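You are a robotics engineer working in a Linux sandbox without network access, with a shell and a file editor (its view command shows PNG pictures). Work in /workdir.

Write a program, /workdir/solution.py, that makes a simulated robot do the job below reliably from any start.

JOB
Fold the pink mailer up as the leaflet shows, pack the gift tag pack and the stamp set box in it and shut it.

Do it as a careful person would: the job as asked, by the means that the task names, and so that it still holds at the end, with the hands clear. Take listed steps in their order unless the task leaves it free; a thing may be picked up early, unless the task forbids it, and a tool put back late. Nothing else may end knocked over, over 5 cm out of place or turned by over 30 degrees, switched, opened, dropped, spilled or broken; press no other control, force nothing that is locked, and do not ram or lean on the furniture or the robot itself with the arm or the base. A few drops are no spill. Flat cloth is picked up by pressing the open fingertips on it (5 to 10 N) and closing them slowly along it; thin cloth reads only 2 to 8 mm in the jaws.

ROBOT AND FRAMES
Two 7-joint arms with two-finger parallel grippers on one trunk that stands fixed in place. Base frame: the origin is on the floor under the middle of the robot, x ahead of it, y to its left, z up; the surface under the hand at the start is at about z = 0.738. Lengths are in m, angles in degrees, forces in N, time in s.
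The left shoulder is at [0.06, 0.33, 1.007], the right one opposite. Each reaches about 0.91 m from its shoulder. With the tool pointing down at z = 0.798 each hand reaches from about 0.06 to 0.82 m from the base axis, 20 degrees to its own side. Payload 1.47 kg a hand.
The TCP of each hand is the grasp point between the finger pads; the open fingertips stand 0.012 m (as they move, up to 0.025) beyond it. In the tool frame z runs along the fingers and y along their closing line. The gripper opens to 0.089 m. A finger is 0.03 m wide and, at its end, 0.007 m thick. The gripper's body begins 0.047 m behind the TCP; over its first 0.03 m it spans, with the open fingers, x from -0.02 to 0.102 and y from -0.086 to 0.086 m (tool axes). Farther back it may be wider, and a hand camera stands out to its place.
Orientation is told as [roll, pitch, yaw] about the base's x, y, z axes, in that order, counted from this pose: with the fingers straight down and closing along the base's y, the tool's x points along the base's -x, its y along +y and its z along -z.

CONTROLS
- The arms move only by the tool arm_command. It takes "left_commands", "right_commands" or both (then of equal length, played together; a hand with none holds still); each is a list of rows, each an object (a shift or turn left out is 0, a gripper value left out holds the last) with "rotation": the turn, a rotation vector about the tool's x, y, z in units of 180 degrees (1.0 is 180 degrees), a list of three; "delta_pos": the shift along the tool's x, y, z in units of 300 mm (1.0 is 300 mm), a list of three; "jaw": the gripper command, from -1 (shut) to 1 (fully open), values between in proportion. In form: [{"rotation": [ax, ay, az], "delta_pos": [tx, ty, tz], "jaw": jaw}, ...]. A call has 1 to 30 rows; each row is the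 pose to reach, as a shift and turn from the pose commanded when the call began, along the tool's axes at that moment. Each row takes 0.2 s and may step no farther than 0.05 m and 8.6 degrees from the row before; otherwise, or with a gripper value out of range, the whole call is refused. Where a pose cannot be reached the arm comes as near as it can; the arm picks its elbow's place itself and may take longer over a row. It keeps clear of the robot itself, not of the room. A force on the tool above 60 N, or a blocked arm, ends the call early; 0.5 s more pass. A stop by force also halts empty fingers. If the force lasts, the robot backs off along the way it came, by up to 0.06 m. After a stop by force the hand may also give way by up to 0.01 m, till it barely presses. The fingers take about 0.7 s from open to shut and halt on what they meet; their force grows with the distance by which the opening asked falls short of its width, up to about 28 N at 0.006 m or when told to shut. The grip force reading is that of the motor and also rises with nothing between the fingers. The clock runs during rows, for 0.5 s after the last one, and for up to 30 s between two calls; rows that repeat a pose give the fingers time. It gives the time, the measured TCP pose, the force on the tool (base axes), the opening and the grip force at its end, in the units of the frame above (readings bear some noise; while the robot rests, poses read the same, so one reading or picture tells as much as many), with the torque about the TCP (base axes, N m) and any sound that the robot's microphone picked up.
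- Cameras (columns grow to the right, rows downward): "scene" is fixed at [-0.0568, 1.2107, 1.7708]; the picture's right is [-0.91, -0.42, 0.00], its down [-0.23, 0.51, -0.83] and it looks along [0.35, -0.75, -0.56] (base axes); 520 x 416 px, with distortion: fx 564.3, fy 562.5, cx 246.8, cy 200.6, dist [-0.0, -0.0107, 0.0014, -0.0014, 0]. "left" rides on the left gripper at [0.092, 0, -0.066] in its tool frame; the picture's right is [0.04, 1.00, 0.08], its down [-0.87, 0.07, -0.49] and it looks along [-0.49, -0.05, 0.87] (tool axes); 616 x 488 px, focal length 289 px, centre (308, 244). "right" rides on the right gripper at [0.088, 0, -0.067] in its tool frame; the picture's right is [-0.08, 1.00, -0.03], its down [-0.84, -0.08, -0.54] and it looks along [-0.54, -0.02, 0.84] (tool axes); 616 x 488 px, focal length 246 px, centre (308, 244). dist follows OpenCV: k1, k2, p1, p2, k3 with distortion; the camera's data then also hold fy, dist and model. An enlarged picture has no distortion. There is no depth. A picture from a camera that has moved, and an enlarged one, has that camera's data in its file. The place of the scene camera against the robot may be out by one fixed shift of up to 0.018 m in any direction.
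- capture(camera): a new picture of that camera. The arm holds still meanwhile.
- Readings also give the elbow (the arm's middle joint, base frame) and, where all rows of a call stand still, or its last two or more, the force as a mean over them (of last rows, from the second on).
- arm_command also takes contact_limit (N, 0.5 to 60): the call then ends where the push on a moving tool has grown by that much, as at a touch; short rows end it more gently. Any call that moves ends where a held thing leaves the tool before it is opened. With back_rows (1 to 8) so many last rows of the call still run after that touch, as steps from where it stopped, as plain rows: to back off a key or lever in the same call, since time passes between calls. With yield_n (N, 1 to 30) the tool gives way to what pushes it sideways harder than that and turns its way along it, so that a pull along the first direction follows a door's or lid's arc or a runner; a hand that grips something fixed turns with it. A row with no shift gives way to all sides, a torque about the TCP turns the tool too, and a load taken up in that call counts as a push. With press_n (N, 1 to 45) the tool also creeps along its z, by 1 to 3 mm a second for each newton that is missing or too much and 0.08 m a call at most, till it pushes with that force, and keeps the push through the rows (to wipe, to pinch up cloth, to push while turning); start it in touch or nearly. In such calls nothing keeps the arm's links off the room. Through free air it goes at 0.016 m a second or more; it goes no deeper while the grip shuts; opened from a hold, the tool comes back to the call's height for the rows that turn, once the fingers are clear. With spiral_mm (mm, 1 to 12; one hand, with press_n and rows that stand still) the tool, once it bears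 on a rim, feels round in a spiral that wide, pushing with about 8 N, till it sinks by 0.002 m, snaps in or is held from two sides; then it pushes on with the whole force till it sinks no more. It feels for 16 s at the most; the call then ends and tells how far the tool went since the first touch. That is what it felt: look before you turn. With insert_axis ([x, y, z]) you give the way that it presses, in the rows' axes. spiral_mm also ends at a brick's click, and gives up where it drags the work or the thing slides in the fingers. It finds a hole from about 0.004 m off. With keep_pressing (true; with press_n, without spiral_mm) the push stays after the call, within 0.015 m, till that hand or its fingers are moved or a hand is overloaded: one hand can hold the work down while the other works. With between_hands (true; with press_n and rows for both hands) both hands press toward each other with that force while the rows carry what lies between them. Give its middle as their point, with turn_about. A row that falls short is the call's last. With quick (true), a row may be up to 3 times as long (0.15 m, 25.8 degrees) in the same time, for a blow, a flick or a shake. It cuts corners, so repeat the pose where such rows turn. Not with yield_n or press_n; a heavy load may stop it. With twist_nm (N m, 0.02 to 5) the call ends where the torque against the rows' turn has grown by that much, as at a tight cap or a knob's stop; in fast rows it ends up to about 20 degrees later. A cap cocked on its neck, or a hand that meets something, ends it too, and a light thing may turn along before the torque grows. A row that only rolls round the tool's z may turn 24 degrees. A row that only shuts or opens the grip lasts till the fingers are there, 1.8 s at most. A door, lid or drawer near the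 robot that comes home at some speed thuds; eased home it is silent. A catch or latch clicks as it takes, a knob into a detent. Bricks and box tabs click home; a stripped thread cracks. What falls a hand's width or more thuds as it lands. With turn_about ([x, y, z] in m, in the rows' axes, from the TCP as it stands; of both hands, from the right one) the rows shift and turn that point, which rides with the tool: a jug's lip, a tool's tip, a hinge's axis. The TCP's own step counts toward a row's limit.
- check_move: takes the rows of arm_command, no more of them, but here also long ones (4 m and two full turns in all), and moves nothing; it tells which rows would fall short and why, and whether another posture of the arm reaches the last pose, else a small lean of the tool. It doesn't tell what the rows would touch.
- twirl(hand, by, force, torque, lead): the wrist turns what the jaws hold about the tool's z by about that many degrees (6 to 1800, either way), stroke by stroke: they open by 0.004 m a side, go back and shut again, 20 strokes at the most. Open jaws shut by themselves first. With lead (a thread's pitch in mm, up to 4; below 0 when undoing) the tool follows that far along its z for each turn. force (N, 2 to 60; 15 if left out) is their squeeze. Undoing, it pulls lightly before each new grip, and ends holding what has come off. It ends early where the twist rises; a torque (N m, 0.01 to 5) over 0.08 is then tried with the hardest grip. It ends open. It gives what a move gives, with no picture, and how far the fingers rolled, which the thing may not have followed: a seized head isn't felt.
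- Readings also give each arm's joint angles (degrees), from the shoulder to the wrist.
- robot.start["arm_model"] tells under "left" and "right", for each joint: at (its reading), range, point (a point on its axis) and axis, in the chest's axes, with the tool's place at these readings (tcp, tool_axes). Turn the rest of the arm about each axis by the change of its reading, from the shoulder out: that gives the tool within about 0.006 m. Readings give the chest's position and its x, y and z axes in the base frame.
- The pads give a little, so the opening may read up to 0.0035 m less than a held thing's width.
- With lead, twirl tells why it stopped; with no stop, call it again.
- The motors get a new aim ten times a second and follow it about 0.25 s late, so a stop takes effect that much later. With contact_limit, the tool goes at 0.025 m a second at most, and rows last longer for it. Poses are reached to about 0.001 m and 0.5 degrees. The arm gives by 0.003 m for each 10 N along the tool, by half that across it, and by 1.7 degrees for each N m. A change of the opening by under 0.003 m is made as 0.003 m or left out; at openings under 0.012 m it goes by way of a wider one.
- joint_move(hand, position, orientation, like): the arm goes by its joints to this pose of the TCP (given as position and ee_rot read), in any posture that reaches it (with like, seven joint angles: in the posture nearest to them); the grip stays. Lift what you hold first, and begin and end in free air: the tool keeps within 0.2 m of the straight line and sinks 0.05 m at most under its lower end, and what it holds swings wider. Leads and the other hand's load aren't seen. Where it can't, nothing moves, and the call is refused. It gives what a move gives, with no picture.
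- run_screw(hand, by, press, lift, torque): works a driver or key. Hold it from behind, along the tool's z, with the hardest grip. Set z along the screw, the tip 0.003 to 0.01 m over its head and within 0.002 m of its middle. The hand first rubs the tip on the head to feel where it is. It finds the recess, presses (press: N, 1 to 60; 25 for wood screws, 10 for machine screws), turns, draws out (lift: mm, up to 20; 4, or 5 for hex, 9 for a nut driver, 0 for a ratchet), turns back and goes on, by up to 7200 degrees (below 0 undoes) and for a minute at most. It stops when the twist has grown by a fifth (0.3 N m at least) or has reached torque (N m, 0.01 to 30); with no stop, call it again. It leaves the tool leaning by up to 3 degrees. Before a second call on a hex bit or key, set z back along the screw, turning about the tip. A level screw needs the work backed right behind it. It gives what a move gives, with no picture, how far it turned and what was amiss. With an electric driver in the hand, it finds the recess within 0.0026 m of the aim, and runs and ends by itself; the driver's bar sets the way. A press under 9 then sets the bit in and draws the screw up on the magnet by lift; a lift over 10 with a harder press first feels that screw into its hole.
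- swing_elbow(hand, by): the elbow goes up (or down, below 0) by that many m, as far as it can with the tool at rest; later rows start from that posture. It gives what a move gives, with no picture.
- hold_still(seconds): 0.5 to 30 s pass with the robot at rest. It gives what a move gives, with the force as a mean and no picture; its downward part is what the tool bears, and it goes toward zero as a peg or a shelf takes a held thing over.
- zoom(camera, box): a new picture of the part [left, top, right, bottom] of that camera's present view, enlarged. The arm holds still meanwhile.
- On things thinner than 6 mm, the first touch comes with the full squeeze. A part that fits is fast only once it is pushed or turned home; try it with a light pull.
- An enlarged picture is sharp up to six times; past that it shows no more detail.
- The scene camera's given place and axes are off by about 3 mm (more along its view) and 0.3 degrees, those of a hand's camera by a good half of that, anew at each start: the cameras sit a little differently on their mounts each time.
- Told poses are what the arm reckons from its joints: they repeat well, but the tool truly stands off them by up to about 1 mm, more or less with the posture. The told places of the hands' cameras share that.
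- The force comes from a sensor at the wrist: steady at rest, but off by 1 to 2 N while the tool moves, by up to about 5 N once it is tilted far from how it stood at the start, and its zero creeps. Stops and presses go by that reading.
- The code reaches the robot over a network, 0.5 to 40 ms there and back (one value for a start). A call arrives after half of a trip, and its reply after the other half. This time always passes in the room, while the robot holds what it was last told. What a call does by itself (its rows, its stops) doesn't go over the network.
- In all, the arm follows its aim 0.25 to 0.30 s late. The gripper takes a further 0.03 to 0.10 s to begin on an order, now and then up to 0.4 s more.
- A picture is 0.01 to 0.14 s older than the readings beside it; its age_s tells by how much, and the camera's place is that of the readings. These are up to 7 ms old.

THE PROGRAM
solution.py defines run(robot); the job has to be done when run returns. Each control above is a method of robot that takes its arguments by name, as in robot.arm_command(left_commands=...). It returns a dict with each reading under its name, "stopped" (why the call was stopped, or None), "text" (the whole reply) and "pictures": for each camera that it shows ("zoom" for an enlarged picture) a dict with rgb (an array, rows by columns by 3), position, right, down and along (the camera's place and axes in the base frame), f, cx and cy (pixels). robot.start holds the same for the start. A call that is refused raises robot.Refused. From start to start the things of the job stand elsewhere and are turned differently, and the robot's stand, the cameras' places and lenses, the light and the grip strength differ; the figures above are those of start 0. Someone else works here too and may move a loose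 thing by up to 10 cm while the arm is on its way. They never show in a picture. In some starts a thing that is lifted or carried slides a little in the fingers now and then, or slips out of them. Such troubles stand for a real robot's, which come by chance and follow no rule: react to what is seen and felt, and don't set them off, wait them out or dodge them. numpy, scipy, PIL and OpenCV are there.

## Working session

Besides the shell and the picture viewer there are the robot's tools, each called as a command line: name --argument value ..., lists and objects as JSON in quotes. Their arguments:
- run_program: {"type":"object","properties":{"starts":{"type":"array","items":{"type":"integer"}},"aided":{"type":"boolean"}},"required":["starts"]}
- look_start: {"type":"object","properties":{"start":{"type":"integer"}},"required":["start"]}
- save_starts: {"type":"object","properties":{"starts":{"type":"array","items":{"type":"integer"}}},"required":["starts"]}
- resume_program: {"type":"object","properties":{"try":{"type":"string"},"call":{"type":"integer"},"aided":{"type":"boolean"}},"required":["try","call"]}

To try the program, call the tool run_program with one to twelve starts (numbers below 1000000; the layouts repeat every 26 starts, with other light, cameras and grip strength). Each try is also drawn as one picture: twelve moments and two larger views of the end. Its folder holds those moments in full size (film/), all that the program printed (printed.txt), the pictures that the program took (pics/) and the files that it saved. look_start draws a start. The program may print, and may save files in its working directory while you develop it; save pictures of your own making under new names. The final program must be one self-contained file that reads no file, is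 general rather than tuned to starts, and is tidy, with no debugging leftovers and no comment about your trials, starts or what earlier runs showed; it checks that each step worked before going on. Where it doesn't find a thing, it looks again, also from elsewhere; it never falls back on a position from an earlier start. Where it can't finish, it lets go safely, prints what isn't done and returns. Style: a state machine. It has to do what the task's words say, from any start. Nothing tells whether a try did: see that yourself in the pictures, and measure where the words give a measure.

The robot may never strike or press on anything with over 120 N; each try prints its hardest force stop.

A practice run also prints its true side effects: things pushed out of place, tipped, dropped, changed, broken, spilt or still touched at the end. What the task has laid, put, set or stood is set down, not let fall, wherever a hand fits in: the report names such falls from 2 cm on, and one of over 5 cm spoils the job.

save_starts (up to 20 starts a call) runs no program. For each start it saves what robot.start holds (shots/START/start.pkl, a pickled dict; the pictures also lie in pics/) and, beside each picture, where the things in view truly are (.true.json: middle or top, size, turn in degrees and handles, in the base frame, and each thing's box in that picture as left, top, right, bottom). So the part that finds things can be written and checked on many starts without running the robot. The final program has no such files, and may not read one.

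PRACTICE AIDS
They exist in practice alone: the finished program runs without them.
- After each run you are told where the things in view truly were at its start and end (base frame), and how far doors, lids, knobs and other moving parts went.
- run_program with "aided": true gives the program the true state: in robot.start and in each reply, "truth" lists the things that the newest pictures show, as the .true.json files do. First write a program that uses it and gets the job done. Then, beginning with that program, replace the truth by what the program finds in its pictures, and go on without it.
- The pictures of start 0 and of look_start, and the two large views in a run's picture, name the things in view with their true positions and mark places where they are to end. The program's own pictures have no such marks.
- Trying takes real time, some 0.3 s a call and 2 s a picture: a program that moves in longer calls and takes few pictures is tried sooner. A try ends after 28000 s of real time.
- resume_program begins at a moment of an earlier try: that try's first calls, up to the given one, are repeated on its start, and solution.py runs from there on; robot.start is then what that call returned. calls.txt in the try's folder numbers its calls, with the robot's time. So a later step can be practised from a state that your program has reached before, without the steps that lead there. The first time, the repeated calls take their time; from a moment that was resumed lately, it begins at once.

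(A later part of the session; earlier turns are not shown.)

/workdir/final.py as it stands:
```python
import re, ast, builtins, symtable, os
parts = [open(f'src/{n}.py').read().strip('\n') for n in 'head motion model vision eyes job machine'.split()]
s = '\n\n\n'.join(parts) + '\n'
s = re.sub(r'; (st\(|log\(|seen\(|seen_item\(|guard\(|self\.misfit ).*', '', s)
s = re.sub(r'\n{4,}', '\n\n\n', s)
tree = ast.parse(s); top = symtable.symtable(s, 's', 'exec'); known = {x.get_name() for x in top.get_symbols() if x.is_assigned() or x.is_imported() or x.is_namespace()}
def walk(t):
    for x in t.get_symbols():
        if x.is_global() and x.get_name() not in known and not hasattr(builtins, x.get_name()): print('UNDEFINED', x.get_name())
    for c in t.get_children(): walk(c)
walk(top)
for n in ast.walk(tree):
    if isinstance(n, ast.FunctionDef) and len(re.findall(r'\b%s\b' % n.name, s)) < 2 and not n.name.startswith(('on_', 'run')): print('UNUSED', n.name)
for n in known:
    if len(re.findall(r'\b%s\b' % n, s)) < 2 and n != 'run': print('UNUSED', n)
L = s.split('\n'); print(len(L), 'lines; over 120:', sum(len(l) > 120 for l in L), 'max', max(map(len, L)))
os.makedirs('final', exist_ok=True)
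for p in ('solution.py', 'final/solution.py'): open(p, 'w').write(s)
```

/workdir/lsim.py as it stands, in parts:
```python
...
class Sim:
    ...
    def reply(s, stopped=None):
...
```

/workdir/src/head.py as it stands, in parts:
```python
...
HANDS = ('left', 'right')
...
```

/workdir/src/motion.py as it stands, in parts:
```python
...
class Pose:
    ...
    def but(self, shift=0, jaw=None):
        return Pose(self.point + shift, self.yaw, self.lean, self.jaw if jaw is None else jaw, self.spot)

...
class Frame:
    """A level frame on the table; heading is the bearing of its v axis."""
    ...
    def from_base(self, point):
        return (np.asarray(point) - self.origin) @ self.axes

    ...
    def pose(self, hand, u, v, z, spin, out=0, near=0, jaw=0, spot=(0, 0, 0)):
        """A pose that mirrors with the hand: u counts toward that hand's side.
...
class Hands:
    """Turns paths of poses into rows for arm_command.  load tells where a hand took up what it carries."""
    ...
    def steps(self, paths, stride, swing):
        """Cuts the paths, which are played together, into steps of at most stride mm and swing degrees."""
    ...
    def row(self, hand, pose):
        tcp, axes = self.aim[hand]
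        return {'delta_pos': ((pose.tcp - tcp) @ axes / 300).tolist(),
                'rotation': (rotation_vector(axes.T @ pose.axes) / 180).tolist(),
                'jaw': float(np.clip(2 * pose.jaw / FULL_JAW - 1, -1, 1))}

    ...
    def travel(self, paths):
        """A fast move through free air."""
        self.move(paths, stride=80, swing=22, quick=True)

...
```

run_program --starts '[7]' --aided true

```text
start 7: the program ran to its end; ended at 511 s after 354 calls; force stops 0; side effects: none; picture: runs/070_start7/film.png
truly, at the start (base frame, m): pink mailer middle [0.512, 0.016, 0.751], turned -84.0 degrees; gift tag pack middle [0.59, 0.325, 0.758], turned 155.0 degrees; pink mailer inside top [0.516, 0.016, 0.752], turned -84.0 degrees; stamp set box middle [0.516, -0.27, 0.757], turned 103.0 degrees; pink mailer right front ear middle [0.441, -0.101, 0.751], turned to -0.0 degrees (shut 90.0, open 0.0); pink mailer right inner wall middle [0.531, -0.169, 0.751], turned to 0.0 degrees (shut 90.0, open 0.0); pink mailer right wall top middle [0.528, -0.136, 0.751], turned to 0.0 degrees (shut 90.0, open 0.0); pink mailer left front ear middle [0.418, 0.115, 0.751], turned to -0.0 degrees (shut 90.0, open 0.0); pink mailer left wall top middle [0.497, 0.168, 0.751], turned to 0.0 degrees (shut 90.0, open 0.0); pink mailer left inner wall middle [0.493, 0.201, 0.751], turned to 0.0 degrees (shut 90.0, open 0.0); pink mailer right outer wall middle [0.524, -0.103, 0.751], turned to -0.0 degrees (shut 90.0, open 0.0); pink mailer left outer wall middle [0.5, 0.134, 0.751], turned to -0.0 degrees (shut 90.0, open 0.0); pink mailer left back ear middle [0.584, 0.132, 0.751], turned to 0.0 degrees (shut 90.0, open 0.0); pink mailer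 front wall middle [0.428, 0.007, 0.751], turned to 0.0 degrees (shut 90.0, open 0.0); pink mailer right back ear middle [0.606, -0.084, 0.751], turned to 0.0 degrees (shut 90.0, open 0.0); pink mailer back wall middle [0.596, 0.024, 0.751], turned to -0.0 degrees (shut 90.0, open 0.0)
truly, at the end (base frame, m): pink mailer left wall top middle [0.511, -0.066, 0.812], turned to 92.6 degrees (shut 90.0, open 0.0); pink mailer right wall top middle [0.509, 0.104, 0.812], turned to 89.0 degrees (shut 90.0, open 0.0); pink mailer left lid wing middle [0.51, -0.056, 0.787], turned to 94.8 degrees (shut 90.0, open 0.0); pink mailer left outer wall middle [0.512, -0.07, 0.782], turned to 89.6 degrees (shut 90.0, open 0.0); pink mailer right lid wing middle [0.508, 0.095, 0.787], turned to 92.5 degrees (shut 90.0, open 0.0); pink mailer right outer wall middle [0.509, 0.108, 0.782], turned to 89.5 degrees (shut 90.0, open 0.0); pink mailer left inner wall middle [0.511, -0.062, 0.782], turned to 86.7 degrees (shut 90.0, open 0.0); pink mailer right inner wall middle [0.509, 0.1, 0.782], turned to 90.3 degrees (shut 90.0, open 0.0); pink mailer lid middle [0.51, 0.019, 0.809], turned to 91.3 degrees (shut 90.0, open 0.0); pink mailer front wall middle [0.565, 0.02, 0.781], turned to 89.2 degrees (shut 90.0, open 0.0); pink mailer back wall middle [0.457, 0.018, 0.781], turned to 91.2 degrees (shut 90.0, open 0.0); mailer leaflet middle [0.916, 0.092, 0.882], turned -90.0 degrees; pen pot middle [0.54, 0.571, 0.801], turned 28.0 degrees; water mister middle [0.789, 0.485, 0.862], turned 87.0 degrees
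truly, parts that move: pink mailer right front ear turns from 90 (shut) to 0 (open) degrees: -0 at the start, -28.6 to 151.8 on the way, 89.5 at the end; pink mailer right inner wall turns from 90 (shut) to 0 (open) degrees: 0 at the start, 0 to 105.4 on the way, 90.3 at the end; pink mailer right wall top turns from 90 (shut) to 0 (open) degrees: 0 at the start, -0.4 to 90.9 on the way, 89 at the end; pink mailer left front ear turns from 90 (shut) to 0 (open) degrees: -0 at the start, -28.6 to 152.2 on the way, 89.5 at the end; pink mailer left wall top turns from 90 (shut) to 0 (open) degrees: 0 at the start, 0 to 99 on the way, 92.6 at the end; pink mailer left inner wall turns from 90 (shut) to 0 (open) degrees: 0 at the start, 0 to 108.6 on the way, 86.7 at the end; pink mailer right outer wall turns from 90 (shut) to 0 (open) degrees: -0 at the start, -0 to 90.4 on the way, 89.5 at the end; pink mailer left outer wall turns from 90 (shut) to 0 (open) degrees: -0 at the start, -0 to 90.4 on the way, 89.6 at the end
While folding the tuck flap and the wings: injected at tuck gripped
While folding the tuck flap and the wings: injected at wing pinched
While shutting the lid: injected at caged
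The mailer is folded, packed and shut.
```

```bash
cd /workdir && python3 final.py && awk 'length>120' solution.py | wc -l && wc -l solution.py && cp solution.py final/solution_071.py
```

```text
UNDEFINED z
UNDEFINED jaw
UNDEFINED near
1393 lines; over 120: 0 max 120
0
1392 solution.py
```

run_program --starts '[42,44,32,34,37,38]'

```text
start 42: the program ran to its end; ended at 417 s after 288 calls; force stops 0; side effects: none; picture: runs/071_start42/film.png
truly, at the start (base frame, m): pink mailer middle [0.512, 0.082, 0.748], turned 171.0 degrees; gift tag pack middle [0.53, 0.362, 0.756], turned 51.0 degrees; pink mailer inside top [0.512, 0.078, 0.749], turned 171.0 degrees; stamp set box middle [0.521, -0.248, 0.755], turned -133.0 degrees; pink mailer lid middle [0.487, -0.083, 0.748], turned to -0.0 degrees (shut 90.0, open 0.0); pink mailer tuck flap middle [0.475, -0.162, 0.748], turned to -0.0 degrees (shut 90.0, open 0.0); pink mailer right lid wing middle [0.388, -0.069, 0.748], turned to 0.0 degrees (shut 90.0, open 0.0); pink mailer right front ear middle [0.417, 0.181, 0.748], turned to -0.0 degrees (shut 90.0, open 0.0); pink mailer back wall middle [0.499, -0.001, 0.748], turned to -0.0 degrees (shut 90.0, open 0.0); pink mailer right back ear middle [0.392, 0.017, 0.748], turned to 0.0 degrees (shut 90.0, open 0.0); pink mailer left lid wing middle [0.585, -0.099, 0.748], turned to 0.0 degrees (shut 90.0, open 0.0); pink mailer front wall middle [0.525, 0.165, 0.748], turned to 0.0 degrees (shut 90.0, open 0.0); pink mailer right outer wall middle [0.394, 0.1, 0.748], turned to -0.0 degrees (shut 90.0, open 0.0); pink mailer right wall top middle [0.361, 0.105, 0.748], turned to -0.0 degrees (shut 90.0, open 0.0); pink mailer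 left back ear middle [0.607, -0.016, 0.748], turned to 0.0 degrees (shut 90.0, open 0.0); pink mailer right inner wall middle [0.328, 0.11, 0.748], turned to -0.0 degrees (shut 90.0, open 0.0)
truly, at the end (base frame, m): pink mailer left wall top middle [0.507, -0.049, 0.809], turned to 89.4 degrees (shut 90.0, open 0.0); pink mailer right wall top middle [0.521, 0.121, 0.809], turned to 90.2 degrees (shut 90.0, open 0.0); pink mailer left lid wing middle [0.507, -0.04, 0.784], turned to 92.7 degrees (shut 90.0, open 0.0); pink mailer right lid wing middle [0.519, 0.112, 0.784], turned to 92.6 degrees (shut 90.0, open 0.0); pink mailer left outer wall middle [0.507, -0.052, 0.779], turned to 89.5 degrees (shut 90.0, open 0.0); pink mailer right outer wall middle [0.521, 0.124, 0.779], turned to 89.5 degrees (shut 90.0, open 0.0); pink mailer left inner wall middle [0.508, -0.045, 0.779], turned to 89.9 degrees (shut 90.0, open 0.0); pink mailer right inner wall middle [0.521, 0.117, 0.779], turned to 89.1 degrees (shut 90.0, open 0.0); pink mailer lid middle [0.514, 0.036, 0.807], turned to 91.3 degrees (shut 90.0, open 0.0); pink mailer front wall middle [0.568, 0.032, 0.778], turned to 89.2 degrees (shut 90.0, open 0.0); pink mailer back wall middle [0.461, 0.04, 0.779], turned to 91.2 degrees (shut 90.0, open 0.0); glue bottle middle [0.822, -0.382, 0.834], turned -87.0 degrees
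truly, parts that move: pink mailer lid turns from 90 (shut) to 0 (open) degrees: -0 at the start, -1.3 to 91.3 on the way, 91.3 at the end; pink mailer tuck flap turns from 90 (shut) to 0 (open) degrees: -0 at the start, -0 to 121 on the way, 88.3 at the end; pink mailer right lid wing turns from 90 (shut) to 0 (open) degrees: 0 at the start, 0 to 162.3 on the way, 92.6 at the end; pink mailer right front ear turns from 90 (shut) to 0 (open) degrees: -0 at the start, -34 to 152.4 on the way, 89.5 at the end; pink mailer back wall turns from 90 (shut) to 0 (open) degrees: -0 at the start, -0 to 148.7 on the way, 91.2 at the end; pink mailer right back ear turns from 90 (shut) to 0 (open) degrees: 0 at the start, -29 to 148.2 on the way, 89.5 at the end; pink mailer left lid wing turns from 90 (shut) to 0 (open) degrees: 0 at the start, 0 to 162.4 on the way, 92.7 at the end; pink mailer front wall turns from 90 (shut) to 0 (open) degrees: 0 at the start, 0 to 148.4 on the way, 89.2 at the end
The mailer is folded, packed and shut.

start 44: the program ran to its end; ended at 450 s after 310 calls; force stops 0; side effects: none; picture: runs/071_start44/film.png
truly, at the start (base frame, m): pink mailer middle [0.623, 0.039, 0.744], turned 172.0 degrees; gift tag pack middle [0.541, 0.344, 0.751], turned 83.0 degrees; pink mailer inside top [0.622, 0.035, 0.745], turned 172.0 degrees; stamp set box middle [0.57, -0.285, 0.751], turned -12.0 degrees; pink mailer right lid wing middle [0.501, -0.113, 0.744], turned to 0.0 degrees (shut 90.0, open 0.0); pink mailer lid middle [0.599, -0.127, 0.744], turned to -0.0 degrees (shut 90.0, open 0.0); pink mailer tuck flap middle [0.588, -0.205, 0.744], turned to -0.0 degrees (shut 90.0, open 0.0); pink mailer right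 back ear middle [0.504, -0.028, 0.744], turned to 0.0 degrees (shut 90.0, open 0.0); pink mailer back wall middle [0.611, -0.045, 0.744], turned to -0.0 degrees (shut 90.0, open 0.0); pink mailer left lid wing middle [0.698, -0.141, 0.744], turned to 0.0 degrees (shut 90.0, open 0.0); pink mailer right outer wall middle [0.505, 0.056, 0.744], turned to -0.0 degrees (shut 90.0, open 0.0); pink mailer right wall top middle [0.471, 0.06, 0.744], turned to 0.0 degrees (shut 90.0, open 0.0); pink mailer left back ear middle [0.719, -0.059, 0.744], turned to 0.0 degrees (shut 90.0, open 0.0); pink mailer right inner wall middle [0.438, 0.065, 0.744], turned to 0.0 degrees (shut 90.0, open 0.0); pink mailer right front ear middle [0.527, 0.136, 0.744], turned to -0.0 degrees (shut 90.0, open 0.0); pink mailer left outer wall middle [0.741, 0.022, 0.744], turned to -0.0 degrees (shut 90.0, open 0.0)
truly, at the end (base frame, m): pink mailer middle [0.525, -0.023, 0.744], turned 100.0 degrees; pink mailer right wall top middle [0.51, 0.061, 0.805], turned to 92.0 degrees (shut 90.0, open 0.0); pink mailer left wall top middle [0.54, -0.107, 0.805], turned to 87.9 degrees (shut 90.0, open 0.0); pink mailer right lid wing middle [0.511, 0.052, 0.78], turned to 92.8 degrees (shut 90.0, open 0.0); pink mailer right outer wall middle [0.509, 0.065, 0.775], turned to 89.6 degrees (shut 90.0, open 0.0); pink mailer left lid wing middle [0.537, -0.097, 0.78], turned to 93.2 degrees (shut 90.0, open 0.0); pink mailer left outer wall middle [0.54, -0.11, 0.775], turned to 89.5 degrees (shut 90.0, open 0.0); pink mailer right inner wall middle [0.511, 0.058, 0.775], turned to 87.4 degrees (shut 90.0, open 0.0); pink mailer left inner wall middle [0.539, -0.103, 0.775], turned to 91.4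 degrees (shut 90.0, open 0.0); pink mailer lid middle [0.525, -0.023, 0.802], turned to 91.3 degrees (shut 90.0, open 0.0); pink mailer back wall middle [0.472, -0.032, 0.774], turned to 91.2 degrees (shut 90.0, open 0.0); pink mailer front wall middle [0.578, -0.013, 0.774], turned to 89.2 degrees (shut 90.0, open 0.0)
truly, parts that move: pink mailer right lid wing turns from 90 (shut) to 0 (open) degrees: 0 at the start, 0 to 164 on the way, 92.8 at the end; pink mailer lid turns from 90 (shut) to 0 (open) degrees: -0 at the start, -1.6 to 91.3 on the way, 91.3 at the end; pink mailer tuck flap turns from 90 (shut) to 0 (open) degrees: -0 at the start, -0 to 120.2 on the way, 88.2 at the end; pink mailer right back ear turns from 90 (shut) to 0 (open) degrees: 0 at the start, -27.8 to 146.8 on the way, 89.5 at the end; pink mailer back wall turns from 90 (shut) to 0 (open) degrees: -0 at the start, -0 to 148.3 on the way, 91.2 at the end; pink mailer left lid wing turns from 90 (shut) to 0 (open) degrees: 0 at the start, 0 to 164.1 on the way, 93.2 at the end; pink mailer right outer wall turns from 90 (shut) to 0 (open) degrees: -0 at the start, -0 to 90.4 on the way, 89.6 at the end; pink mailer right wall top turns from 90 (shut) to 0 (open) degrees: 0 at the start, -0.4 to 98.9 on the way, 92 at the end
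The mailer is folded, packed and shut.

start 32: the program ran to its end; ended at 430 s after 294 calls; force stops 0; side effects: none; picture: runs/071_start32/film.png
truly, at the start (base frame, m): pink mailer middle [0.48, 0.185, 0.739], turned -28.0 degrees; gift tag pack middle [0.38, 0.506, 0.746], turned 77.0 degrees; pink mailer inside top [0.482, 0.188, 0.741], turned -28.0 degrees; stamp set box middle [0.528, -0.074, 0.746], turned -127.0 degrees; pink mailer left lid wing middle [0.472, 0.379, 0.739], turned to 0.0 degrees (shut 90.0, open 0.0); pink mailer left back ear middle [0.424, 0.309, 0.739], turned to 0.0 degrees (shut 90.0, open 0.0); pink mailer tuck flap middle [0.596, 0.402, 0.739], turned to -0.0 degrees (shut 90.0, open 0.0); pink mailer lid middle [0.559, 0.332, 0.739], turned to -0.0 degrees (shut 90.0, open 0.0); pink mailer back wall middle [0.52, 0.259, 0.739], turned to -0.0 degrees (shut 90.0, open 0.0); pink mailer right front ear middle [0.537, 0.06, 0.739], turned to -0.0 degrees (shut 90.0, open 0.0); pink mailer left wall top middle [0.345, 0.257, 0.739], turned to 0.0 degrees (shut 90.0, open 0.0); pink mailer left inner wall middle [0.316, 0.272, 0.739], turned to 0.0 degrees (shut 90.0, open 0.0); pink mailer front wall middle [0.44, 0.11, 0.739], turned to 0.0 degrees (shut 90.0, open 0.0); pink mailer left outer wall middle [0.375, 0.241, 0.739], turned to -0.0 degrees (shut 90.0, open 0.0); pink mailer right lid wing middle [0.647, 0.286, 0.739], turned to 0.0 degrees (shut 90.0, open 0.0); pink mailer right outer wall middle [0.585, 0.128, 0.739], turned to -0.0 degrees (shut 90.0, open 0.0)
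truly, at the end (base frame, m): pink mailer right wall top middle [0.442, 0.296, 0.8], turned to 88.5 degrees (shut 90.0, open 0.0); pink mailer left wall top middle [0.487, 0.131, 0.8], turned to 86.9 degrees (shut 90.0, open 0.0); pink mailer right lid wing middle [0.443, 0.286, 0.775], turned to 93.5 degrees (shut 90.0, open 0.0); pink mailer left lid wing middle [0.483, 0.14, 0.775], turned to 92.7 degrees (shut 90.0, open 0.0); pink mailer right outer wall middle [0.441, 0.299, 0.77], turned to 89.5 degrees (shut 90.0, open 0.0); pink mailer left outer wall middle [0.488, 0.128, 0.77], turned to 89.6 degrees (shut 90.0, open 0.0); pink mailer right inner wall middle [0.443, 0.292, 0.77], turned to 90.8 degrees (shut 90.0, open 0.0); pink mailer left inner wall middle [0.486, 0.135, 0.77], turned to 92.4 degrees (shut 90.0, open 0.0); pink mailer lid middle [0.464, 0.214, 0.798], turned to 91.3 degrees (shut 90.0, open 0.0); pink mailer front wall middle [0.517, 0.228, 0.769], turned to 89.2 degrees (shut 90.0, open 0.0); pink mailer back wall middle [0.413, 0.2, 0.77], turned to 91.2 degrees (shut 90.0, open 0.0); mailer leaflet middle [0.815, 0.357, 0.87], turned -81.0 degrees
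truly, parts that move: pink mailer left lid wing turns from 90 (shut) to 0 (open) degrees: 0 at the start, 0 to 162.7 on the way, 92.7 at the end; pink mailer left back ear turns from 90 (shut) to 0 (open) degrees: 0 at the start, -30.5 to 147.5 on the way, 89.5 at the end; pink mailer tuck flap turns from 90 (shut) to 0 (open) degrees: -0 at the start, -0 to 120.4 on the way, 88.2 at the end; pink mailer lid turns from 90 (shut) to 0 (open) degrees: -0 at the start, -1.8 to 91.3 on the way, 91.3 at the end; pink mailer back wall turns from 90 (shut) to 0 (open) degrees: -0 at the start, -0 to 149 on the way, 91.2 at the end; pink mailer right front ear turns from 90 (shut) to 0 (open) degrees: -0 at the start, -28.4 to 152.9 on the way, 89.5 at the end; pink mailer left wall top turns from 90 (shut) to 0 (open) degrees: 0 at the start, 0 to 99.1 on the way, 86.9 at the end; pink mailer left inner wall turns from 90 (shut) to 0 (open) degrees: 0 at the start, 0 to 106.6 on the way, 92.4 at the end
While packing the items: the right hand fell short of its place
The mailer is folded, packed and shut.

start 34: the program ran to its end; ended at 448 s after 291 calls; force stops 0; side effects: none; picture: runs/071_start34/film.png
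truly, at the start (base frame, m): pink mailer middle [0.599, 0.195, 0.736], turned 168.0 degrees; gift tag pack middle [0.516, 0.436, 0.743], turned -143.0 degrees; pink mailer inside top [0.599, 0.192, 0.738], turned 168.0 degrees; stamp set box middle [0.684, -0.159, 0.743], turned 4.0 degrees; pink mailer right lid wing middle [0.468, 0.051, 0.736], turned to 0.0 degrees (shut 90.0, open 0.0); pink mailer tuck flap middle [0.55, -0.046, 0.736], turned to -0.0 degrees (shut 90.0, open 0.0); pink mailer lid middle [0.566, 0.031, 0.736], turned to -0.0 degrees (shut 90.0, open 0.0); pink mailer right back ear middle [0.476, 0.136, 0.736], turned to 0.0 degrees (shut 90.0, open 0.0); pink mailer back wall middle [0.582, 0.113, 0.736], turned to -0.0 degrees (shut 90.0, open 0.0); pink mailer left lid wing middle [0.663, 0.011, 0.736], turned to 0.0 degrees (shut 90.0, open 0.0); pink mailer right inner wall middle [0.417, 0.233, 0.736], turned to 0.0 degrees (shut 90.0, open 0.0); pink mailer right wall top middle [0.45, 0.226, 0.736], turned to 0.0 degrees (shut 90.0, open 0.0); pink mailer right outer wall middle [0.483, 0.219, 0.736], turned to -0.0 degrees (shut 90.0, open 0.0); pink mailer right front ear middle [0.51, 0.299, 0.736], turned to -0.0 degrees (shut 90.0, open 0.0); pink mailer left back ear middle [0.689, 0.092, 0.736], turned to 0.0 degrees (shut 90.0, open 0.0); pink mailer front wall middle [0.616, 0.278, 0.736], turned to 0.0 degrees (shut 90.0, open 0.0)
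truly, at the end (base frame, m): pink mailer left wall top middle [0.51, 0.049, 0.797], turned to 86.2 degrees (shut 90.0, open 0.0); pink mailer right wall top middle [0.484, 0.217, 0.797], turned to 92.5 degrees (shut 90.0, open 0.0); pink mailer left lid wing middle [0.508, 0.058, 0.772], turned to 93.1 degrees (shut 90.0, open 0.0); pink mailer left outer wall middle [0.511, 0.045, 0.767], turned to 89.6 degrees (shut 90.0, open 0.0); pink mailer right lid wing middle [0.485, 0.207, 0.772], turned to 93.8 degrees (shut 90.0, open 0.0); pink mailer right outer wall middle [0.484, 0.22, 0.767], turned to 89.6 degrees (shut 90.0, open 0.0); pink mailer left inner wall middle [0.51, 0.052, 0.768], turned to 93.1 degrees (shut 90.0, open 0.0); pink mailer right inner wall middle [0.485, 0.213, 0.767], turned to 86.9 degrees (shut 90.0, open 0.0); pink mailer lid middle [0.497, 0.133, 0.795], turned to 91.3 degrees (shut 90.0, open 0.0); pink mailer front wall middle [0.551, 0.141, 0.766], turned to 89.2 degrees (shut 90.0, open 0.0); pink mailer back wall middle [0.445, 0.124, 0.767], turned to 91.2 degrees (shut 90.0, open 0.0); pen pot middle [0.758, -0.33, 0.787], turned -117.0 degrees
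truly, parts that move: pink mailer right lid wing turns from 90 (shut) to 0 (open) degrees: 0 at the start, 0 to 164.6 on the way, 93.8 at the end; pink mailer tuck flap turns from 90 (shut) to 0 (open) degrees: -0 at the start, -0 to 120.4 on the way, 88.3 at the end; pink mailer lid turns from 90 (shut) to 0 (open) degrees: -0 at the start, -1.9 to 91.3 on the way, 91.3 at the end; pink mailer right back ear turns from 90 (shut) to 0 (open) degrees: 0 at the start, -31.1 to 147.6 on the way, 89.5 at the end; pink mailer back wall turns from 90 (shut) to 0 (open) degrees: -0 at the start, -0 to 149.1 on the way, 91.2 at the end; pink mailer left lid wing turns from 90 (shut) to 0 (open) degrees: 0 at the start, 0 to 163.7 on the way, 93.1 at the end; pink mailer right inner wall turns from 90 (shut) to 0 (open) degrees: 0 at the start, 0 to 101.7 on the way, 86.9 at the end; pink mailer right wall top turns from 90 (shut) to 0 (open) degrees: 0 at the start, 0 to 95.9 on the way, 92.5 at the end
The mailer is folded, packed and shut.

start 37: the program ran to its end; ended at 454 s after 317 calls; force stops 0; side effects: none; picture: runs/071_start37/film.png
truly, at the start (base frame, m): pink mailer middle [0.546, -0.198, 0.738], turned -44.0 degrees; gift tag pack middle [0.494, -0.499, 0.746], turned 72.0 degrees; pink mailer inside top [0.549, -0.196, 0.74], turned -44.0 degrees; stamp set box middle [0.61, 0.163, 0.745], turned -146.0 degrees; pink mailer left inner wall middle [0.412, -0.069, 0.738], turned to 0.0 degrees (shut 90.0, open 0.0); plastic cup middle [0.333, -0.584, 0.787], turned 140.0 degrees; pink mailer left back ear middle [0.526, -0.063, 0.738], turned to 0.0 degrees (shut 90.0, open 0.0); pink mailer left wall top middle [0.436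, -0.092, 0.738], turned to 0.0 degrees (shut 90.0, open 0.0); pink mailer left outer wall middle [0.461, -0.116, 0.738], turned to -0.0 degrees (shut 90.0, open 0.0); pink mailer left lid wing middle [0.591, -0.009, 0.738], turned to 0.0 degrees (shut 90.0, open 0.0); pink mailer left front ear middle [0.41, -0.183, 0.738], turned to -0.0 degrees (shut 90.0, open 0.0); pink mailer back wall middle [0.605, -0.138, 0.738], turned to -0.0 degrees (shut 90.0, open 0.0); pink mailer lid middle [0.663, -0.078, 0.738], turned to -0.0 degrees (shut 90.0, open 0.0); pink mailer tuck flap middle [0.717, -0.021, 0.738], turned to -0.0 degrees (shut 90.0, open 0.0); pink mailer front wall middle [0.488, -0.259, 0.738], turned to 0.0 degrees (shut 90.0, open 0.0); pen pot middle [0.493, -0.706, 0.789], turned 128.0 degrees
truly, at the end (base frame, m): pink mailer right wall top middle [0.515, -0.059, 0.799], turned to 92.6 degrees (shut 90.0, open 0.0); pink mailer left wall top middle [0.476, -0.225, 0.799], turned to 93.3 degrees (shut 90.0, open 0.0); pink mailer right lid wing middle [0.512, -0.068, 0.775], turned to 93.0 degrees (shut 90.0, open 0.0); pink mailer right outer wall middle [0.516, -0.056, 0.769], turned to 89.6 degrees (shut 90.0, open 0.0); pink mailer left lid wing middle [0.478, -0.215, 0.775], turned to 92.8 degrees (shut 90.0, open 0.0); pink mailer left outer wall middle [0.476, -0.228, 0.769], turned to 89.6 degrees (shut 90.0, open 0.0); pink mailer right inner wall middle [0.514, -0.062, 0.769], turned to 86.7 degrees (shut 90.0, open 0.0); pink mailer left inner wall middle [0.477, -0.221, 0.769], turned to 86.0 degrees (shut 90.0, open 0.0); pink mailer lid middle [0.495, -0.142, 0.797], turned to 91.3 degrees (shut 90.0, open 0.0); pink mailer front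 wall middle [0.549, -0.154, 0.769], turned to 89.2 degrees (shut 90.0, open 0.0); pink mailer back wall middle [0.444, -0.13, 0.769], turned to 91.2 degrees (shut 90.0, open 0.0); plastic cup middle [0.333, -0.584, 0.787], turned 140.0 degrees; water mister middle [0.698, 0.339, 0.849], turned -132.0 degrees
truly, parts that move: pink mailer left inner wall turns from 90 (shut) to 0 (open) degrees: 0 at the start, 0 to 101.7 on the way, 86 at the end; pink mailer left back ear turns from 90 (shut) to 0 (open) degrees: 0 at the start, -34.2 to 146.4 on the way, 89.5 at the end; pink mailer left wall top turns from 90 (shut) to 0 (open) degrees: 0 at the start, 0 to 97.4 on the way, 93.3 at the end; pink mailer left outer wall turns from 90 (shut) to 0 (open) degrees: -0 at the start, -0 to 90.4 on the way, 89.6 at the end; pink mailer left lid wing turns from 90 (shut) to 0 (open) degrees: 0 at the start, 0 to 162.6 on the way, 92.8 at the end; pink mailer left front ear turns from 90 (shut) to 0 (open) degrees: -0 at the start, -27.9 to 152.8 on the way, 89.5 at the end; pink mailer back wall turns from 90 (shut) to 0 (open) degrees: -0 at the start, -0 to 150 on the way, 91.2 at the end; pink mailer lid turns from 90 (shut) to 0 (open) degrees: -0 at the start, -1.3 to 91.3 on the way, 91.3 at the end
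While packing the items: the gift tag pack is not between the fingers
The mailer is folded, packed and shut.

start 38: the program ran to its end; ended at 390 s after 266 calls; force stops 0; side effects: none; picture: runs/071_start38/film.png
truly, at the start (base frame, m): pink mailer middle [0.54, -0.027, 0.743], turned -100.0 degrees; gift tag pack middle [0.655, 0.308, 0.751], turned -158.0 degrees; pink mailer inside top [0.544, -0.028, 0.745], turned -100.0 degrees; stamp set box middle [0.516, -0.34, 0.751], turned -18.0 degrees; glue bottle middle [0.595, 0.501, 0.829], turned 92.0 degrees; pink mailer right inner wall middle [0.506, -0.21, 0.743], turned to 0.0 degrees (shut 90.0, open 0.0); pink mailer right front ear middle [0.438, -0.119, 0.743], turned to -0.0 degrees (shut 90.0, open 0.0); pink mailer right wall top middle [0.512, -0.177, 0.743], turned to 0.0 degrees (shut 90.0, open 0.0); pink mailer right outer wall middle [0.518, -0.144, 0.743], turned to -0.0 degrees (shut 90.0, open 0.0); pink mailer right back ear middle [0.602, -0.149, 0.743], turned to 0.0 degrees (shut 90.0, open 0.0); pink mailer front wall middle [0.457, -0.012, 0.743], turned to 0.0 degrees (shut 90.0, open 0.0); water mister middle [0.748, 0.517, 0.854], turned 131.0 degrees; plastic cup middle [0.473, -0.523, 0.792], turned -56.0 degrees; pink mailer back wall middle [0.623, -0.042, 0.743], turned to -0.0 degrees (shut 90.0, open 0.0); pink mailer right lid wing middle [0.687, -0.155, 0.743], turned to 0.0 degrees (shut 90.0, open 0.0)
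truly, at the end (base frame, m): pink mailer right wall top middle [0.527, 0.06, 0.805], turned to 85.1 degrees (shut 90.0, open 0.0); pink mailer left wall top middle [0.501, -0.108, 0.804], turned to 90.0 degrees (shut 90.0, open 0.0); pink mailer right lid wing middle [0.524, 0.051, 0.78], turned to 93.9 degrees (shut 90.0, open 0.0); pink mailer right outer wall middle [0.527, 0.063, 0.774], turned to 89.6 degrees (shut 90.0, open 0.0); pink mailer right inner wall middle [0.526, 0.056, 0.775], turned to 94.2 degrees (shut 90.0, open 0.0); pink mailer left lid wing middle [0.501, -0.099, 0.78], turned to 93.4 degrees (shut 90.0, open 0.0); pink mailer left outer wall middle [0.5, -0.112, 0.774], turned to 89.5 degrees (shut 90.0, open 0.0); pink mailer left inner wall middle [0.501, -0.105, 0.774], turned to 89.3 degrees (shut 90.0, open 0.0); pink mailer lid middle [0.513, -0.024, 0.802], turned to 91.3 degrees (shut 90.0, open 0.0); pink mailer front wall middle [0.567, -0.032, 0.773], turned to 89.2 degrees (shut 90.0, open 0.0); pink mailer back wall middle [0.461, -0.016, 0.774], turned to 91.2 degrees (shut 90.0, open 0.0); plastic cup middle [0.473, -0.523, 0.792], turned -56.0 degrees; glue bottle middle [0.595, 0.501, 0.829], turned 92.0 degrees
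truly, parts that move: pink mailer right inner wall turns from 90 (shut) to 0 (open) degrees: 0 at the start, 0 to 107.4 on the way, 94.2 at the end; pink mailer right front ear turns from 90 (shut) to 0 (open) degrees: -0 at the start, -36.8 to 150.8 on the way, 89.5 at the end; pink mailer right wall top turns from 90 (shut) to 0 (open) degrees: 0 at the start, -0.4 to 99.1 on the way, 85.1 at the end; pink mailer right outer wall turns from 90 (shut) to 0 (open) degrees: -0 at the start, -0 to 90.4 on the way, 89.6 at the end; pink mailer right back ear turns from 90 (shut) to 0 (open) degrees: 0 at the start, -35.9 to 149.7 on the way, 89.5 at the end; pink mailer front wall turns from 90 (shut) to 0 (open) degrees: 0 at the start, 0 to 149.1 on the way, 89.2 at the end; pink mailer back wall turns from 90 (shut) to 0 (open) degrees: -0 at the start, -0 to 150.2 on the way, 91.2 at the end; pink mailer right lid wing turns from 90 (shut) to 0 (open) degrees: 0 at the start, 0 to 165.2 on the way, 93.9 at the end
The mailer is folded, packed and shut.
```

```bash
cd /workdir && ls runs/071_start32 runs/071_start32/film; ls runs/071_start32/pics | wc -l; ls runs/071_start32/pics | tail -70 | grep png | tr '\n' ' '; sed -n 200,250p runs/071_start32/calls.txt | cut -c1-140; cat psheet.py
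```

```text
runs/071_start32:
calls.txt
film
film.png
pics
printed.txt
solution.py

runs/071_start32/film:
00_0s.png
01_30s.png
02_48s.png
03_74s.png
04_101s.png
05_129s.png
06_156s.png
07_198s.png
08_246s.png
09_304s.png
10_364s.png
11_430s.png
164
212_right.png 215_left.png 220_right.png 222_left.png 223_left.png 229_left.png 231_left.png 232_right.png 235_right.png 239_left.png 242_right.png 243_right.png 256_left.png 257_right.png 259_left.png 261_left.png 262_right.png 264_left.png 265_right.png 268_left.png 277_left.png 279_left.png 287_left.png 290_left.png 291_right.png 293_left.png 294_right.png 297_right.png 305_right.png 307_right.png 312_left.png 313_right.png 316_left.png 333_left.png 334_right.png 200 293.4 s arm_command
201 295.0 s arm_command
202 295.1 s capture
203 296.1 s arm_command
204 297.4 s arm_command
205 299.4 s arm_command
206 299.4 s capture
207 304.1 s arm_command
208 304.2 s capture
209 304.3 s capture
210 305.4 s arm_command
211 309.7 s arm_command
212 311.9 s arm_command
213 313.1 s arm_command
214 314.5 s arm_command
215 315.7 s arm_command
216 316.8 s arm_command
217 318.0 s arm_command
218 318.8 s arm_command
219 319.6 s arm_command
220 322.0 s arm_command
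221 322.1 s capture
222 322.1 s capture
223 324.3 s arm_command
224 324.3 s capture
225 325.9 s arm_command
226 326.0 s capture
227 326.0 s capture
228 327.8 s arm_command
229 327.8 s capture
230 327.9 s capture
231 330.3 s arm_command
232 332.3 s arm_command
233 332.3 s capture
234 335.1 s arm_command
235 338.3 s arm_command
236 343.6 s arm_command
237 347.8 s arm_command
238 350.2 s arm_command
239 351.0 s swing_elbow
240 352.2 s joint_move
241 352.3 s capture
242 353.7 s arm_command
243 353.7 s capture
244 356.4 s arm_command
245 358.8 s arm_command
246 360.2 s arm_command
247 363.7 s hold_still
248 365.3 s arm_command
249 368.1 s arm_command
250 368.1 s capture
"""psheet.py RUN cols scale names... -> pics/m.png from a run's saved pictures"""
import sys, cv2, numpy as np
run, cols, sc = sys.argv[1], int(sys.argv[2]), float(sys.argv[3]); I=[]
for n in sys.argv[4:]:
    im = cv2.resize(cv2.imread(f'/workdir/runs/{run}/pics/{n}.png'), None, fx=sc, fy=sc, interpolation=cv2.INTER_AREA); cv2.putText(im, n, (4,14), 0, .5, (0,0,255), 1); I.append(im)
while len(I) % cols: I.append(I[0]*0)
cv2.imwrite('/workdir/pics/m.png', np.vstack([np.hstack(I[i:i+cols]) for i in range(0,len(I),cols)]))
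```

```bash
cd /workdir && cat > ends.py <<'E'
"""ends.py RUNPREFIX -> pics/m.png: for each try, the last look into the open box and the last picture"""
import sys, glob, cv2, numpy as np
I=[]
for d in sorted(sum([glob.glob(f'/workdir/runs/{a}*') for a in sys.argv[1:]],[])):
    P=sorted(glob.glob(d+'/pics/*.png'))
    for p in (P[-4],P[-1]):
        im=cv2.imread(p)[20:380,110:510]; im=cv2.resize(im,None,fx=.6,fy=.6,interpolation=cv2.INTER_AREA); cv2.putText(im,d.split('start')[-1]+' '+p.split('/')[-1][:-4],(4,14),0,.5,(0,0,255),1); I.append(im)
cols=6
while len(I)%cols: I.append(I[0]*0)
cv2.imwrite('/workdir/pics/m.png',np.vstack([np.hstack(I[i:i+cols]) for i in range(0,len(I),cols)]))
E
python3 ends.py 071
```

```text
(no output)
```

View /workdir/pics/m.png

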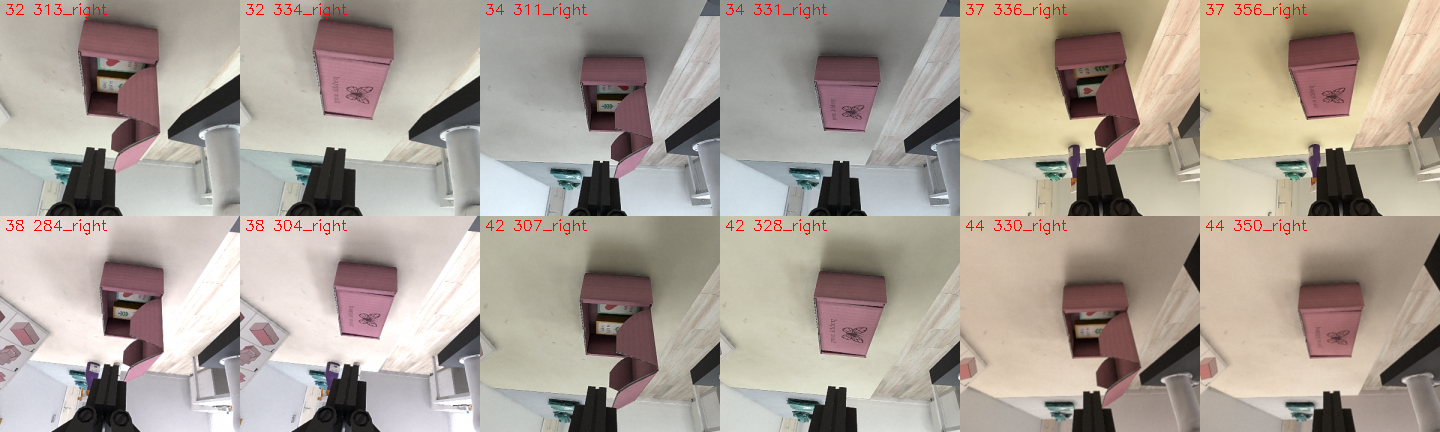

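```bash
cd /workdir && awk '{printf "%s:%s%s ", $1,$2,substr($4,1,1)}' runs/071_start32/calls.txt | cut -d' ' -f165-235; echo; awk '{printf "%s:%s%s ", $1,$2,substr($4,1,1)}' runs/071_start37/calls.txt | cut -d' ' -f185-262; ls runs/071_start37/pics/*.png | xargs -n1 basename | tail -45 | tr '\n' ' '
```

```text
165:248.4a 166:250.4a 167:253.2a 168:254.6a 169:256.4a 170:257.1a 171:258.3a 172:259.5a 173:261.0a 174:263.0a 175:263.0c 176:264.5a 177:264.6c 178:266.9a 179:268.7a 180:268.7c 181:268.7c 182:270.7a 183:272.3a 184:272.3c 185:273.3a 186:274.7a 187:276.3a 188:276.3c 189:280.4a 190:280.4c 191:280.5c 192:281.4a 193:285.8a 194:288.0a 195:290.1a 196:290.2c 197:291.8a 198:291.8c 199:291.9c 200:293.4a 201:295.0a 202:295.1c 203:296.1a 204:297.4a 205:299.4a 206:299.4c 207:304.1a 208:304.2c 209:304.3c 210:305.4a 211:309.7a 212:311.9a 213:313.1a 214:314.5a 215:315.7a 216:316.8a 217:318.0a 218:318.8a 219:319.6a 220:322.0a 221:322.1c 222:322.1c 223:324.3a 224:324.3c 225:325.9a 226:326.0c 227:326.0c 228:327.8a 229:327.8c 230:327.9c 231:330.3a 232:332.3a 233:332.3c 234:335.1a 235:338.3a

185:273.9a 186:275.3a 187:276.8a 188:278.1a 189:279.3a 190:280.4a 191:281.5a 192:282.7a 193:283.8a 194:284.9a 195:286.1a 196:287.2a 197:288.4a 198:289.5a 199:291.4a 200:292.3s 201:292.3c 202:292.3c 203:294.6a 204:294.6c 205:294.6c 206:296.5a 207:298.0a 208:298.0c 209:299.0a 210:300.3a 211:301.9a 212:301.9c 213:308.2a 214:308.2c 215:308.2c 216:309.1a 217:313.3a 218:315.6a 219:317.8a 220:317.8c 221:319.4a 222:320.7s 223:320.7c 224:320.8c 225:322.9a 226:322.9c 227:324.5a 228:324.5c 229:324.5c 230:326.8a 231:326.8c 232:326.8c 233:328.7a 234:330.2a 235:330.2c 236:331.2a 237:332.5a 238:334.1a 239:334.1c 240:340.6a 241:340.6c 242:340.6c 243:341.5a 244:345.8a 245:347.9a 246:350.1a 247:350.1c 248:351.7a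 249:351.7c 250:351.7c 251:353.4a 252:353.4c 253:353.4c 254:355.9a 255:357.8a 256:357.8c 257:360.5a 258:363.7a 259:368.9a 260:373.0a 261:375.4a 262:375.4c
206_left.png 210_left.png 211_right.png 215_right.png 233_left.png 234_right.png 236_left.png 237_right.png 240_right.png 244_left.png 247_right.png 248_right.png 253_right.png 256_left.png 257_right.png 259_right.png 262_left.png 263_right.png 265_left.png 266_right.png 269_left.png 273_right.png 275_left.png 276_left.png 282_left.png 284_left.png 285_right.png 287_left.png 288_right.png 291_right.png 298_right.png 300_right.png 309_right.png 314_left.png 315_right.png 317_left.png 318_right.png 321_left.png 329_left.png 331_left.png 335_left.png 336_right.png 338_right.png 355_left.png 356_right.png 
```

```bash
cd /workdir && python3 psheet.py 071_start37 3 0.6 211_right 215_right 234_right 237_right 240_right 247_right; awk '{printf "%s:%s%s ", $1,$2,substr($4,1,1)}' runs/071_start37/calls.txt | cut -d' ' -f176-190
```

```text
176:265.0c 177:267.3a 178:268.8a 179:269.7s 180:269.7c 181:269.7c 182:271.4a 183:272.9a 184:272.9c 185:273.9a 186:275.3a 187:276.8a 188:278.1a 189:279.3a 190:280.4a
```

View /workdir/pics/m.png

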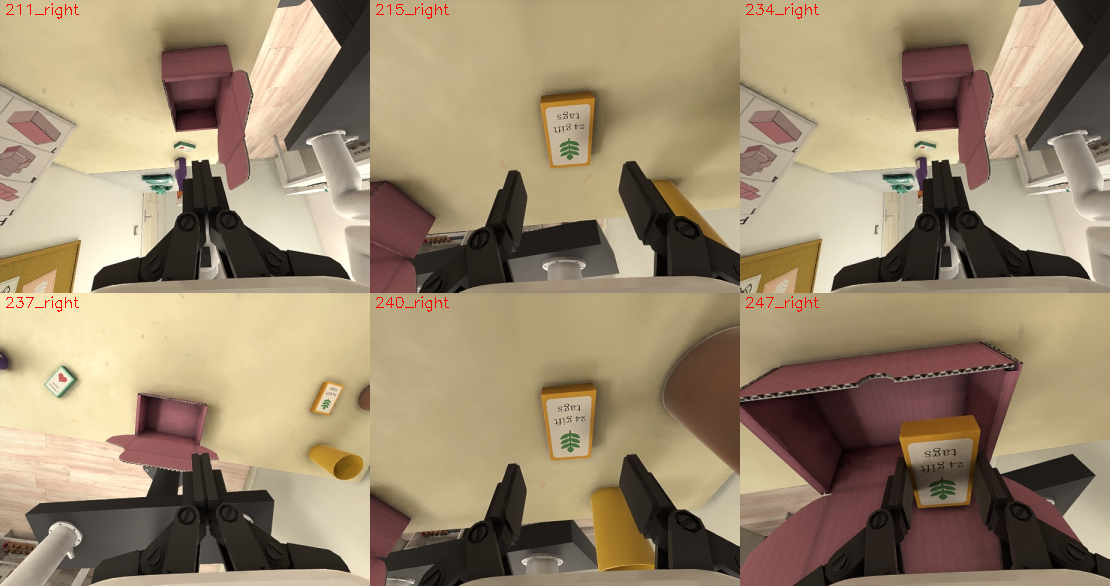

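```bash
cd /workdir && cat > /tmp/p.py <<'E'
def run(robot):
    H = Hands(robot); r = robot.start
    for h in HANDS: print(h, r[h+'_position'], r[h+'_ee_rot'], r[h+'_joint angles'])
    f = Frame([466, 213, 737.5], 15)
    above, here = f.pose('right', -35, 8, 190, 270), H.pose['right']
    print(f.from_base(here.point).round(), here.yaw)
    st = H.steps({'right': [here.but(Z * (above.point - here.point)), above]}, 80, 22)
    print(robot.check_move(right_commands=[H.row('right', s['right']) for s in st])['text'][:500])
    try: H.travel({'right': [here.but(Z * (above.point - here.point)), *[above] * 3]})
    except Trouble as t: print(t)
    print([l for l in H.reply['text'].split('\n') if not l.startswith(('left','chest'))])
E
cat src/head.py src/dev.py src/motion.py /tmp/p.py > solution.py
```

```text
(no output)
```

resume_program --try "071_start32" --call 212

```text
start 32: the program ran to its end; ended at 313 s after 2 calls; force stops 0; side effects: none; picture: runs/072_start32/film.png
truly, at the start (base frame, m): pink mailer middle [0.48, 0.185, 0.739], turned -28.0 degrees; gift tag pack middle [0.38, 0.506, 0.746], turned 77.0 degrees; pink mailer inside top [0.482, 0.188, 0.741], turned -28.0 degrees; stamp set box middle [0.528, -0.074, 0.746], turned -127.0 degrees; pink mailer left lid wing middle [0.472, 0.379, 0.739], turned to 0.0 degrees (shut 90.0, open 0.0); pink mailer left back ear middle [0.424, 0.309, 0.739], turned to 0.0 degrees (shut 90.0, open 0.0); pink mailer tuck flap middle [0.596, 0.402, 0.739], turned to -0.0 degrees (shut 90.0, open 0.0); pink mailer lid middle [0.559, 0.332, 0.739], turned to -0.0 degrees (shut 90.0, open 0.0); pink mailer back wall middle [0.52, 0.259, 0.739], turned to -0.0 degrees (shut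 90.0, open 0.0); pink mailer right front ear middle [0.537, 0.06, 0.739], turned to -0.0 degrees (shut 90.0, open 0.0); pink mailer left wall top middle [0.345, 0.257, 0.739], turned to 0.0 degrees (shut 90.0, open 0.0); pink mailer left inner wall middle [0.316, 0.272, 0.739], turned to 0.0 degrees (shut 90.0, open 0.0); pink mailer front wall middle [0.44, 0.11, 0.739], turned to 0.0 degrees (shut 90.0, open 0.0); pink mailer left outer wall middle [0.375, 0.241, 0.739], turned to -0.0 degrees (shut 90.0, open 0.0); pink mailer right lid wing middle [0.647, 0.286, 0.739], turned to 0.0 degrees (shut 90.0, open 0.0); pink mailer right outer wall middle [0.585, 0.128, 0.739], turned to -0.0 degrees (shut 90.0, open 0.0)
truly, at the end (base frame, m): pink mailer middle [0.457, 0.214, 0.739], turned 105.0 degrees; gift tag pack middle [0.441, 0.245, 0.749], turned 105.0 degrees; pink mailer inside top [0.453, 0.213, 0.741], turned 105.0 degrees; stamp set box middle [0.459, 0.179, 0.749], turned -74.0 degrees; pink mailer tuck flap middle [0.405, 0.2, 0.932], turned to 1.1 degrees (shut 90.0, open 0.0); pink mailer lid middle [0.404, 0.2, 0.853], turned to 0.7 degrees (shut 90.0, open 0.0); pink mailer left lid wing middle [0.431, 0.104, 0.853], turned to 1.3 degrees (shut 90.0, open 0.0); pink mailer left wall top middle [0.48, 0.132, 0.8], turned to 87.0 degrees (shut 90.0, open 0.0); pink mailer right lid wing middle [0.378, 0.296, 0.853], turned to 1.3 degrees (shut 90.0, open 0.0); pink mailer left inner wall middle [0.479, 0.136, 0.77], turned to 92.3 degrees (shut 90.0, open 0.0); pink mailer left outer wall middle [0.48, 0.129, 0.77], turned to 89.5 degrees (shut 90.0, open 0.0); pink mailer back wall middle [0.405, 0.2, 0.77], turned to 89.4 degrees (shut 90.0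, open 0.0); pink mailer left back ear middle [0.45, 0.124, 0.768], turned to 89.5 degrees (shut 90.0, open 0.0); pink mailer right wall top middle [0.434, 0.296, 0.8], turned to 88.7 degrees (shut 90.0, open 0.0); pink mailer left front ear middle [0.509, 0.14, 0.769], turned to 89.5 degrees (shut 90.0, open 0.0); pink mailer front wall middle [0.509, 0.229, 0.769], turned to 89.2 degrees (shut 90.0, open 0.0)
truly, parts that move: pink mailer left lid wing turns from 90 (shut) to 0 (open) degrees: 0 at the start, 0 to 1.3 on the way, 1.3 at the end; pink mailer left back ear turns from 90 (shut) to 0 (open) degrees: 0 at the start, -30.5 to 147.5 on the way, 89.5 at the end; pink mailer tuck flap turns from 90 (shut) to 0 (open) degrees: -0 at the start, -0 to 3.4 on the way, 1.1 at the end; pink mailer lid turns from 90 (shut) to 0 (open) degrees: -0 at the start, -0 to 11.3 on the way, 0.7 at the end; pink mailer back wall turns from 90 (shut) to 0 (open) degrees: -0 at the start, -0 to 149 on the way, 89.4 at the end; pink mailer right front ear turns from 90 (shut) to 0 (open) degrees: -0 at the start, -28.4 to 152.9 on the way, 89.5 at the end; pink mailer left wall top turns from 90 (shut) to 0 (open) degrees: 0 at the start, 0 to 99.1 on the way, 87 at the end; pink mailer left inner wall turns from 90 (shut) to 0 (open) degrees: 0 at the start, 0 to 106.6 on the way, 92.3 at the end
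left [0.3925, 0.4998, 0.9877] [0.0, -33.1, -75.1] [-12.1, -9.7, -30.5, 125.2, 24.7, 80.1, 55.4]
right [0.4601, 0.1835, 0.8745] [6.2, -9.0, -164.4] [48.5, 56.1, 8.2, 46.3, -6.2, 88.9, 38.3]
[ 29. -17. 116.] -523.9115756794381
right hand would fall short: row 1, 2, 3, 4, 5, 6, 7, 8, 9, 10, 11, 12, 13, 14 (row 1: the arm is stretched; short by 0.013 m and 0.0 degrees; no clear posture reaches the last pose from here; it does with the tool turned by [13.0, -7.0, 0.0] degrees about the base axes)
the right hand fell short of its place
['time_s: 312.9', 'right_position: [0.4604, 0.1824, 0.9377]', 'right_ee_rot: [5.9, -8.8, -164.4]', 'right_wrist_force: [0.0, 0.4, 0.4]', 'right_moment: [-0.04, 0.0, 0.01]', 'right_grip_width: 0.0532', 'right_finger_force: 0.1', 'right_joint angles: [50.1, 61.8, 7.6, 25.4, -6.0, 103.6, 37.3]', 'right_elbow: [0.236, -0.109, 1.0989]', 'right hand out of reach, approached as far as the arm can: row 1 (row 1: the arm is stretched; short by 0.013 m and 0.0 degrees)', "right joints allow a turn about the tool's z of: [140.0, -210.0]"]
```

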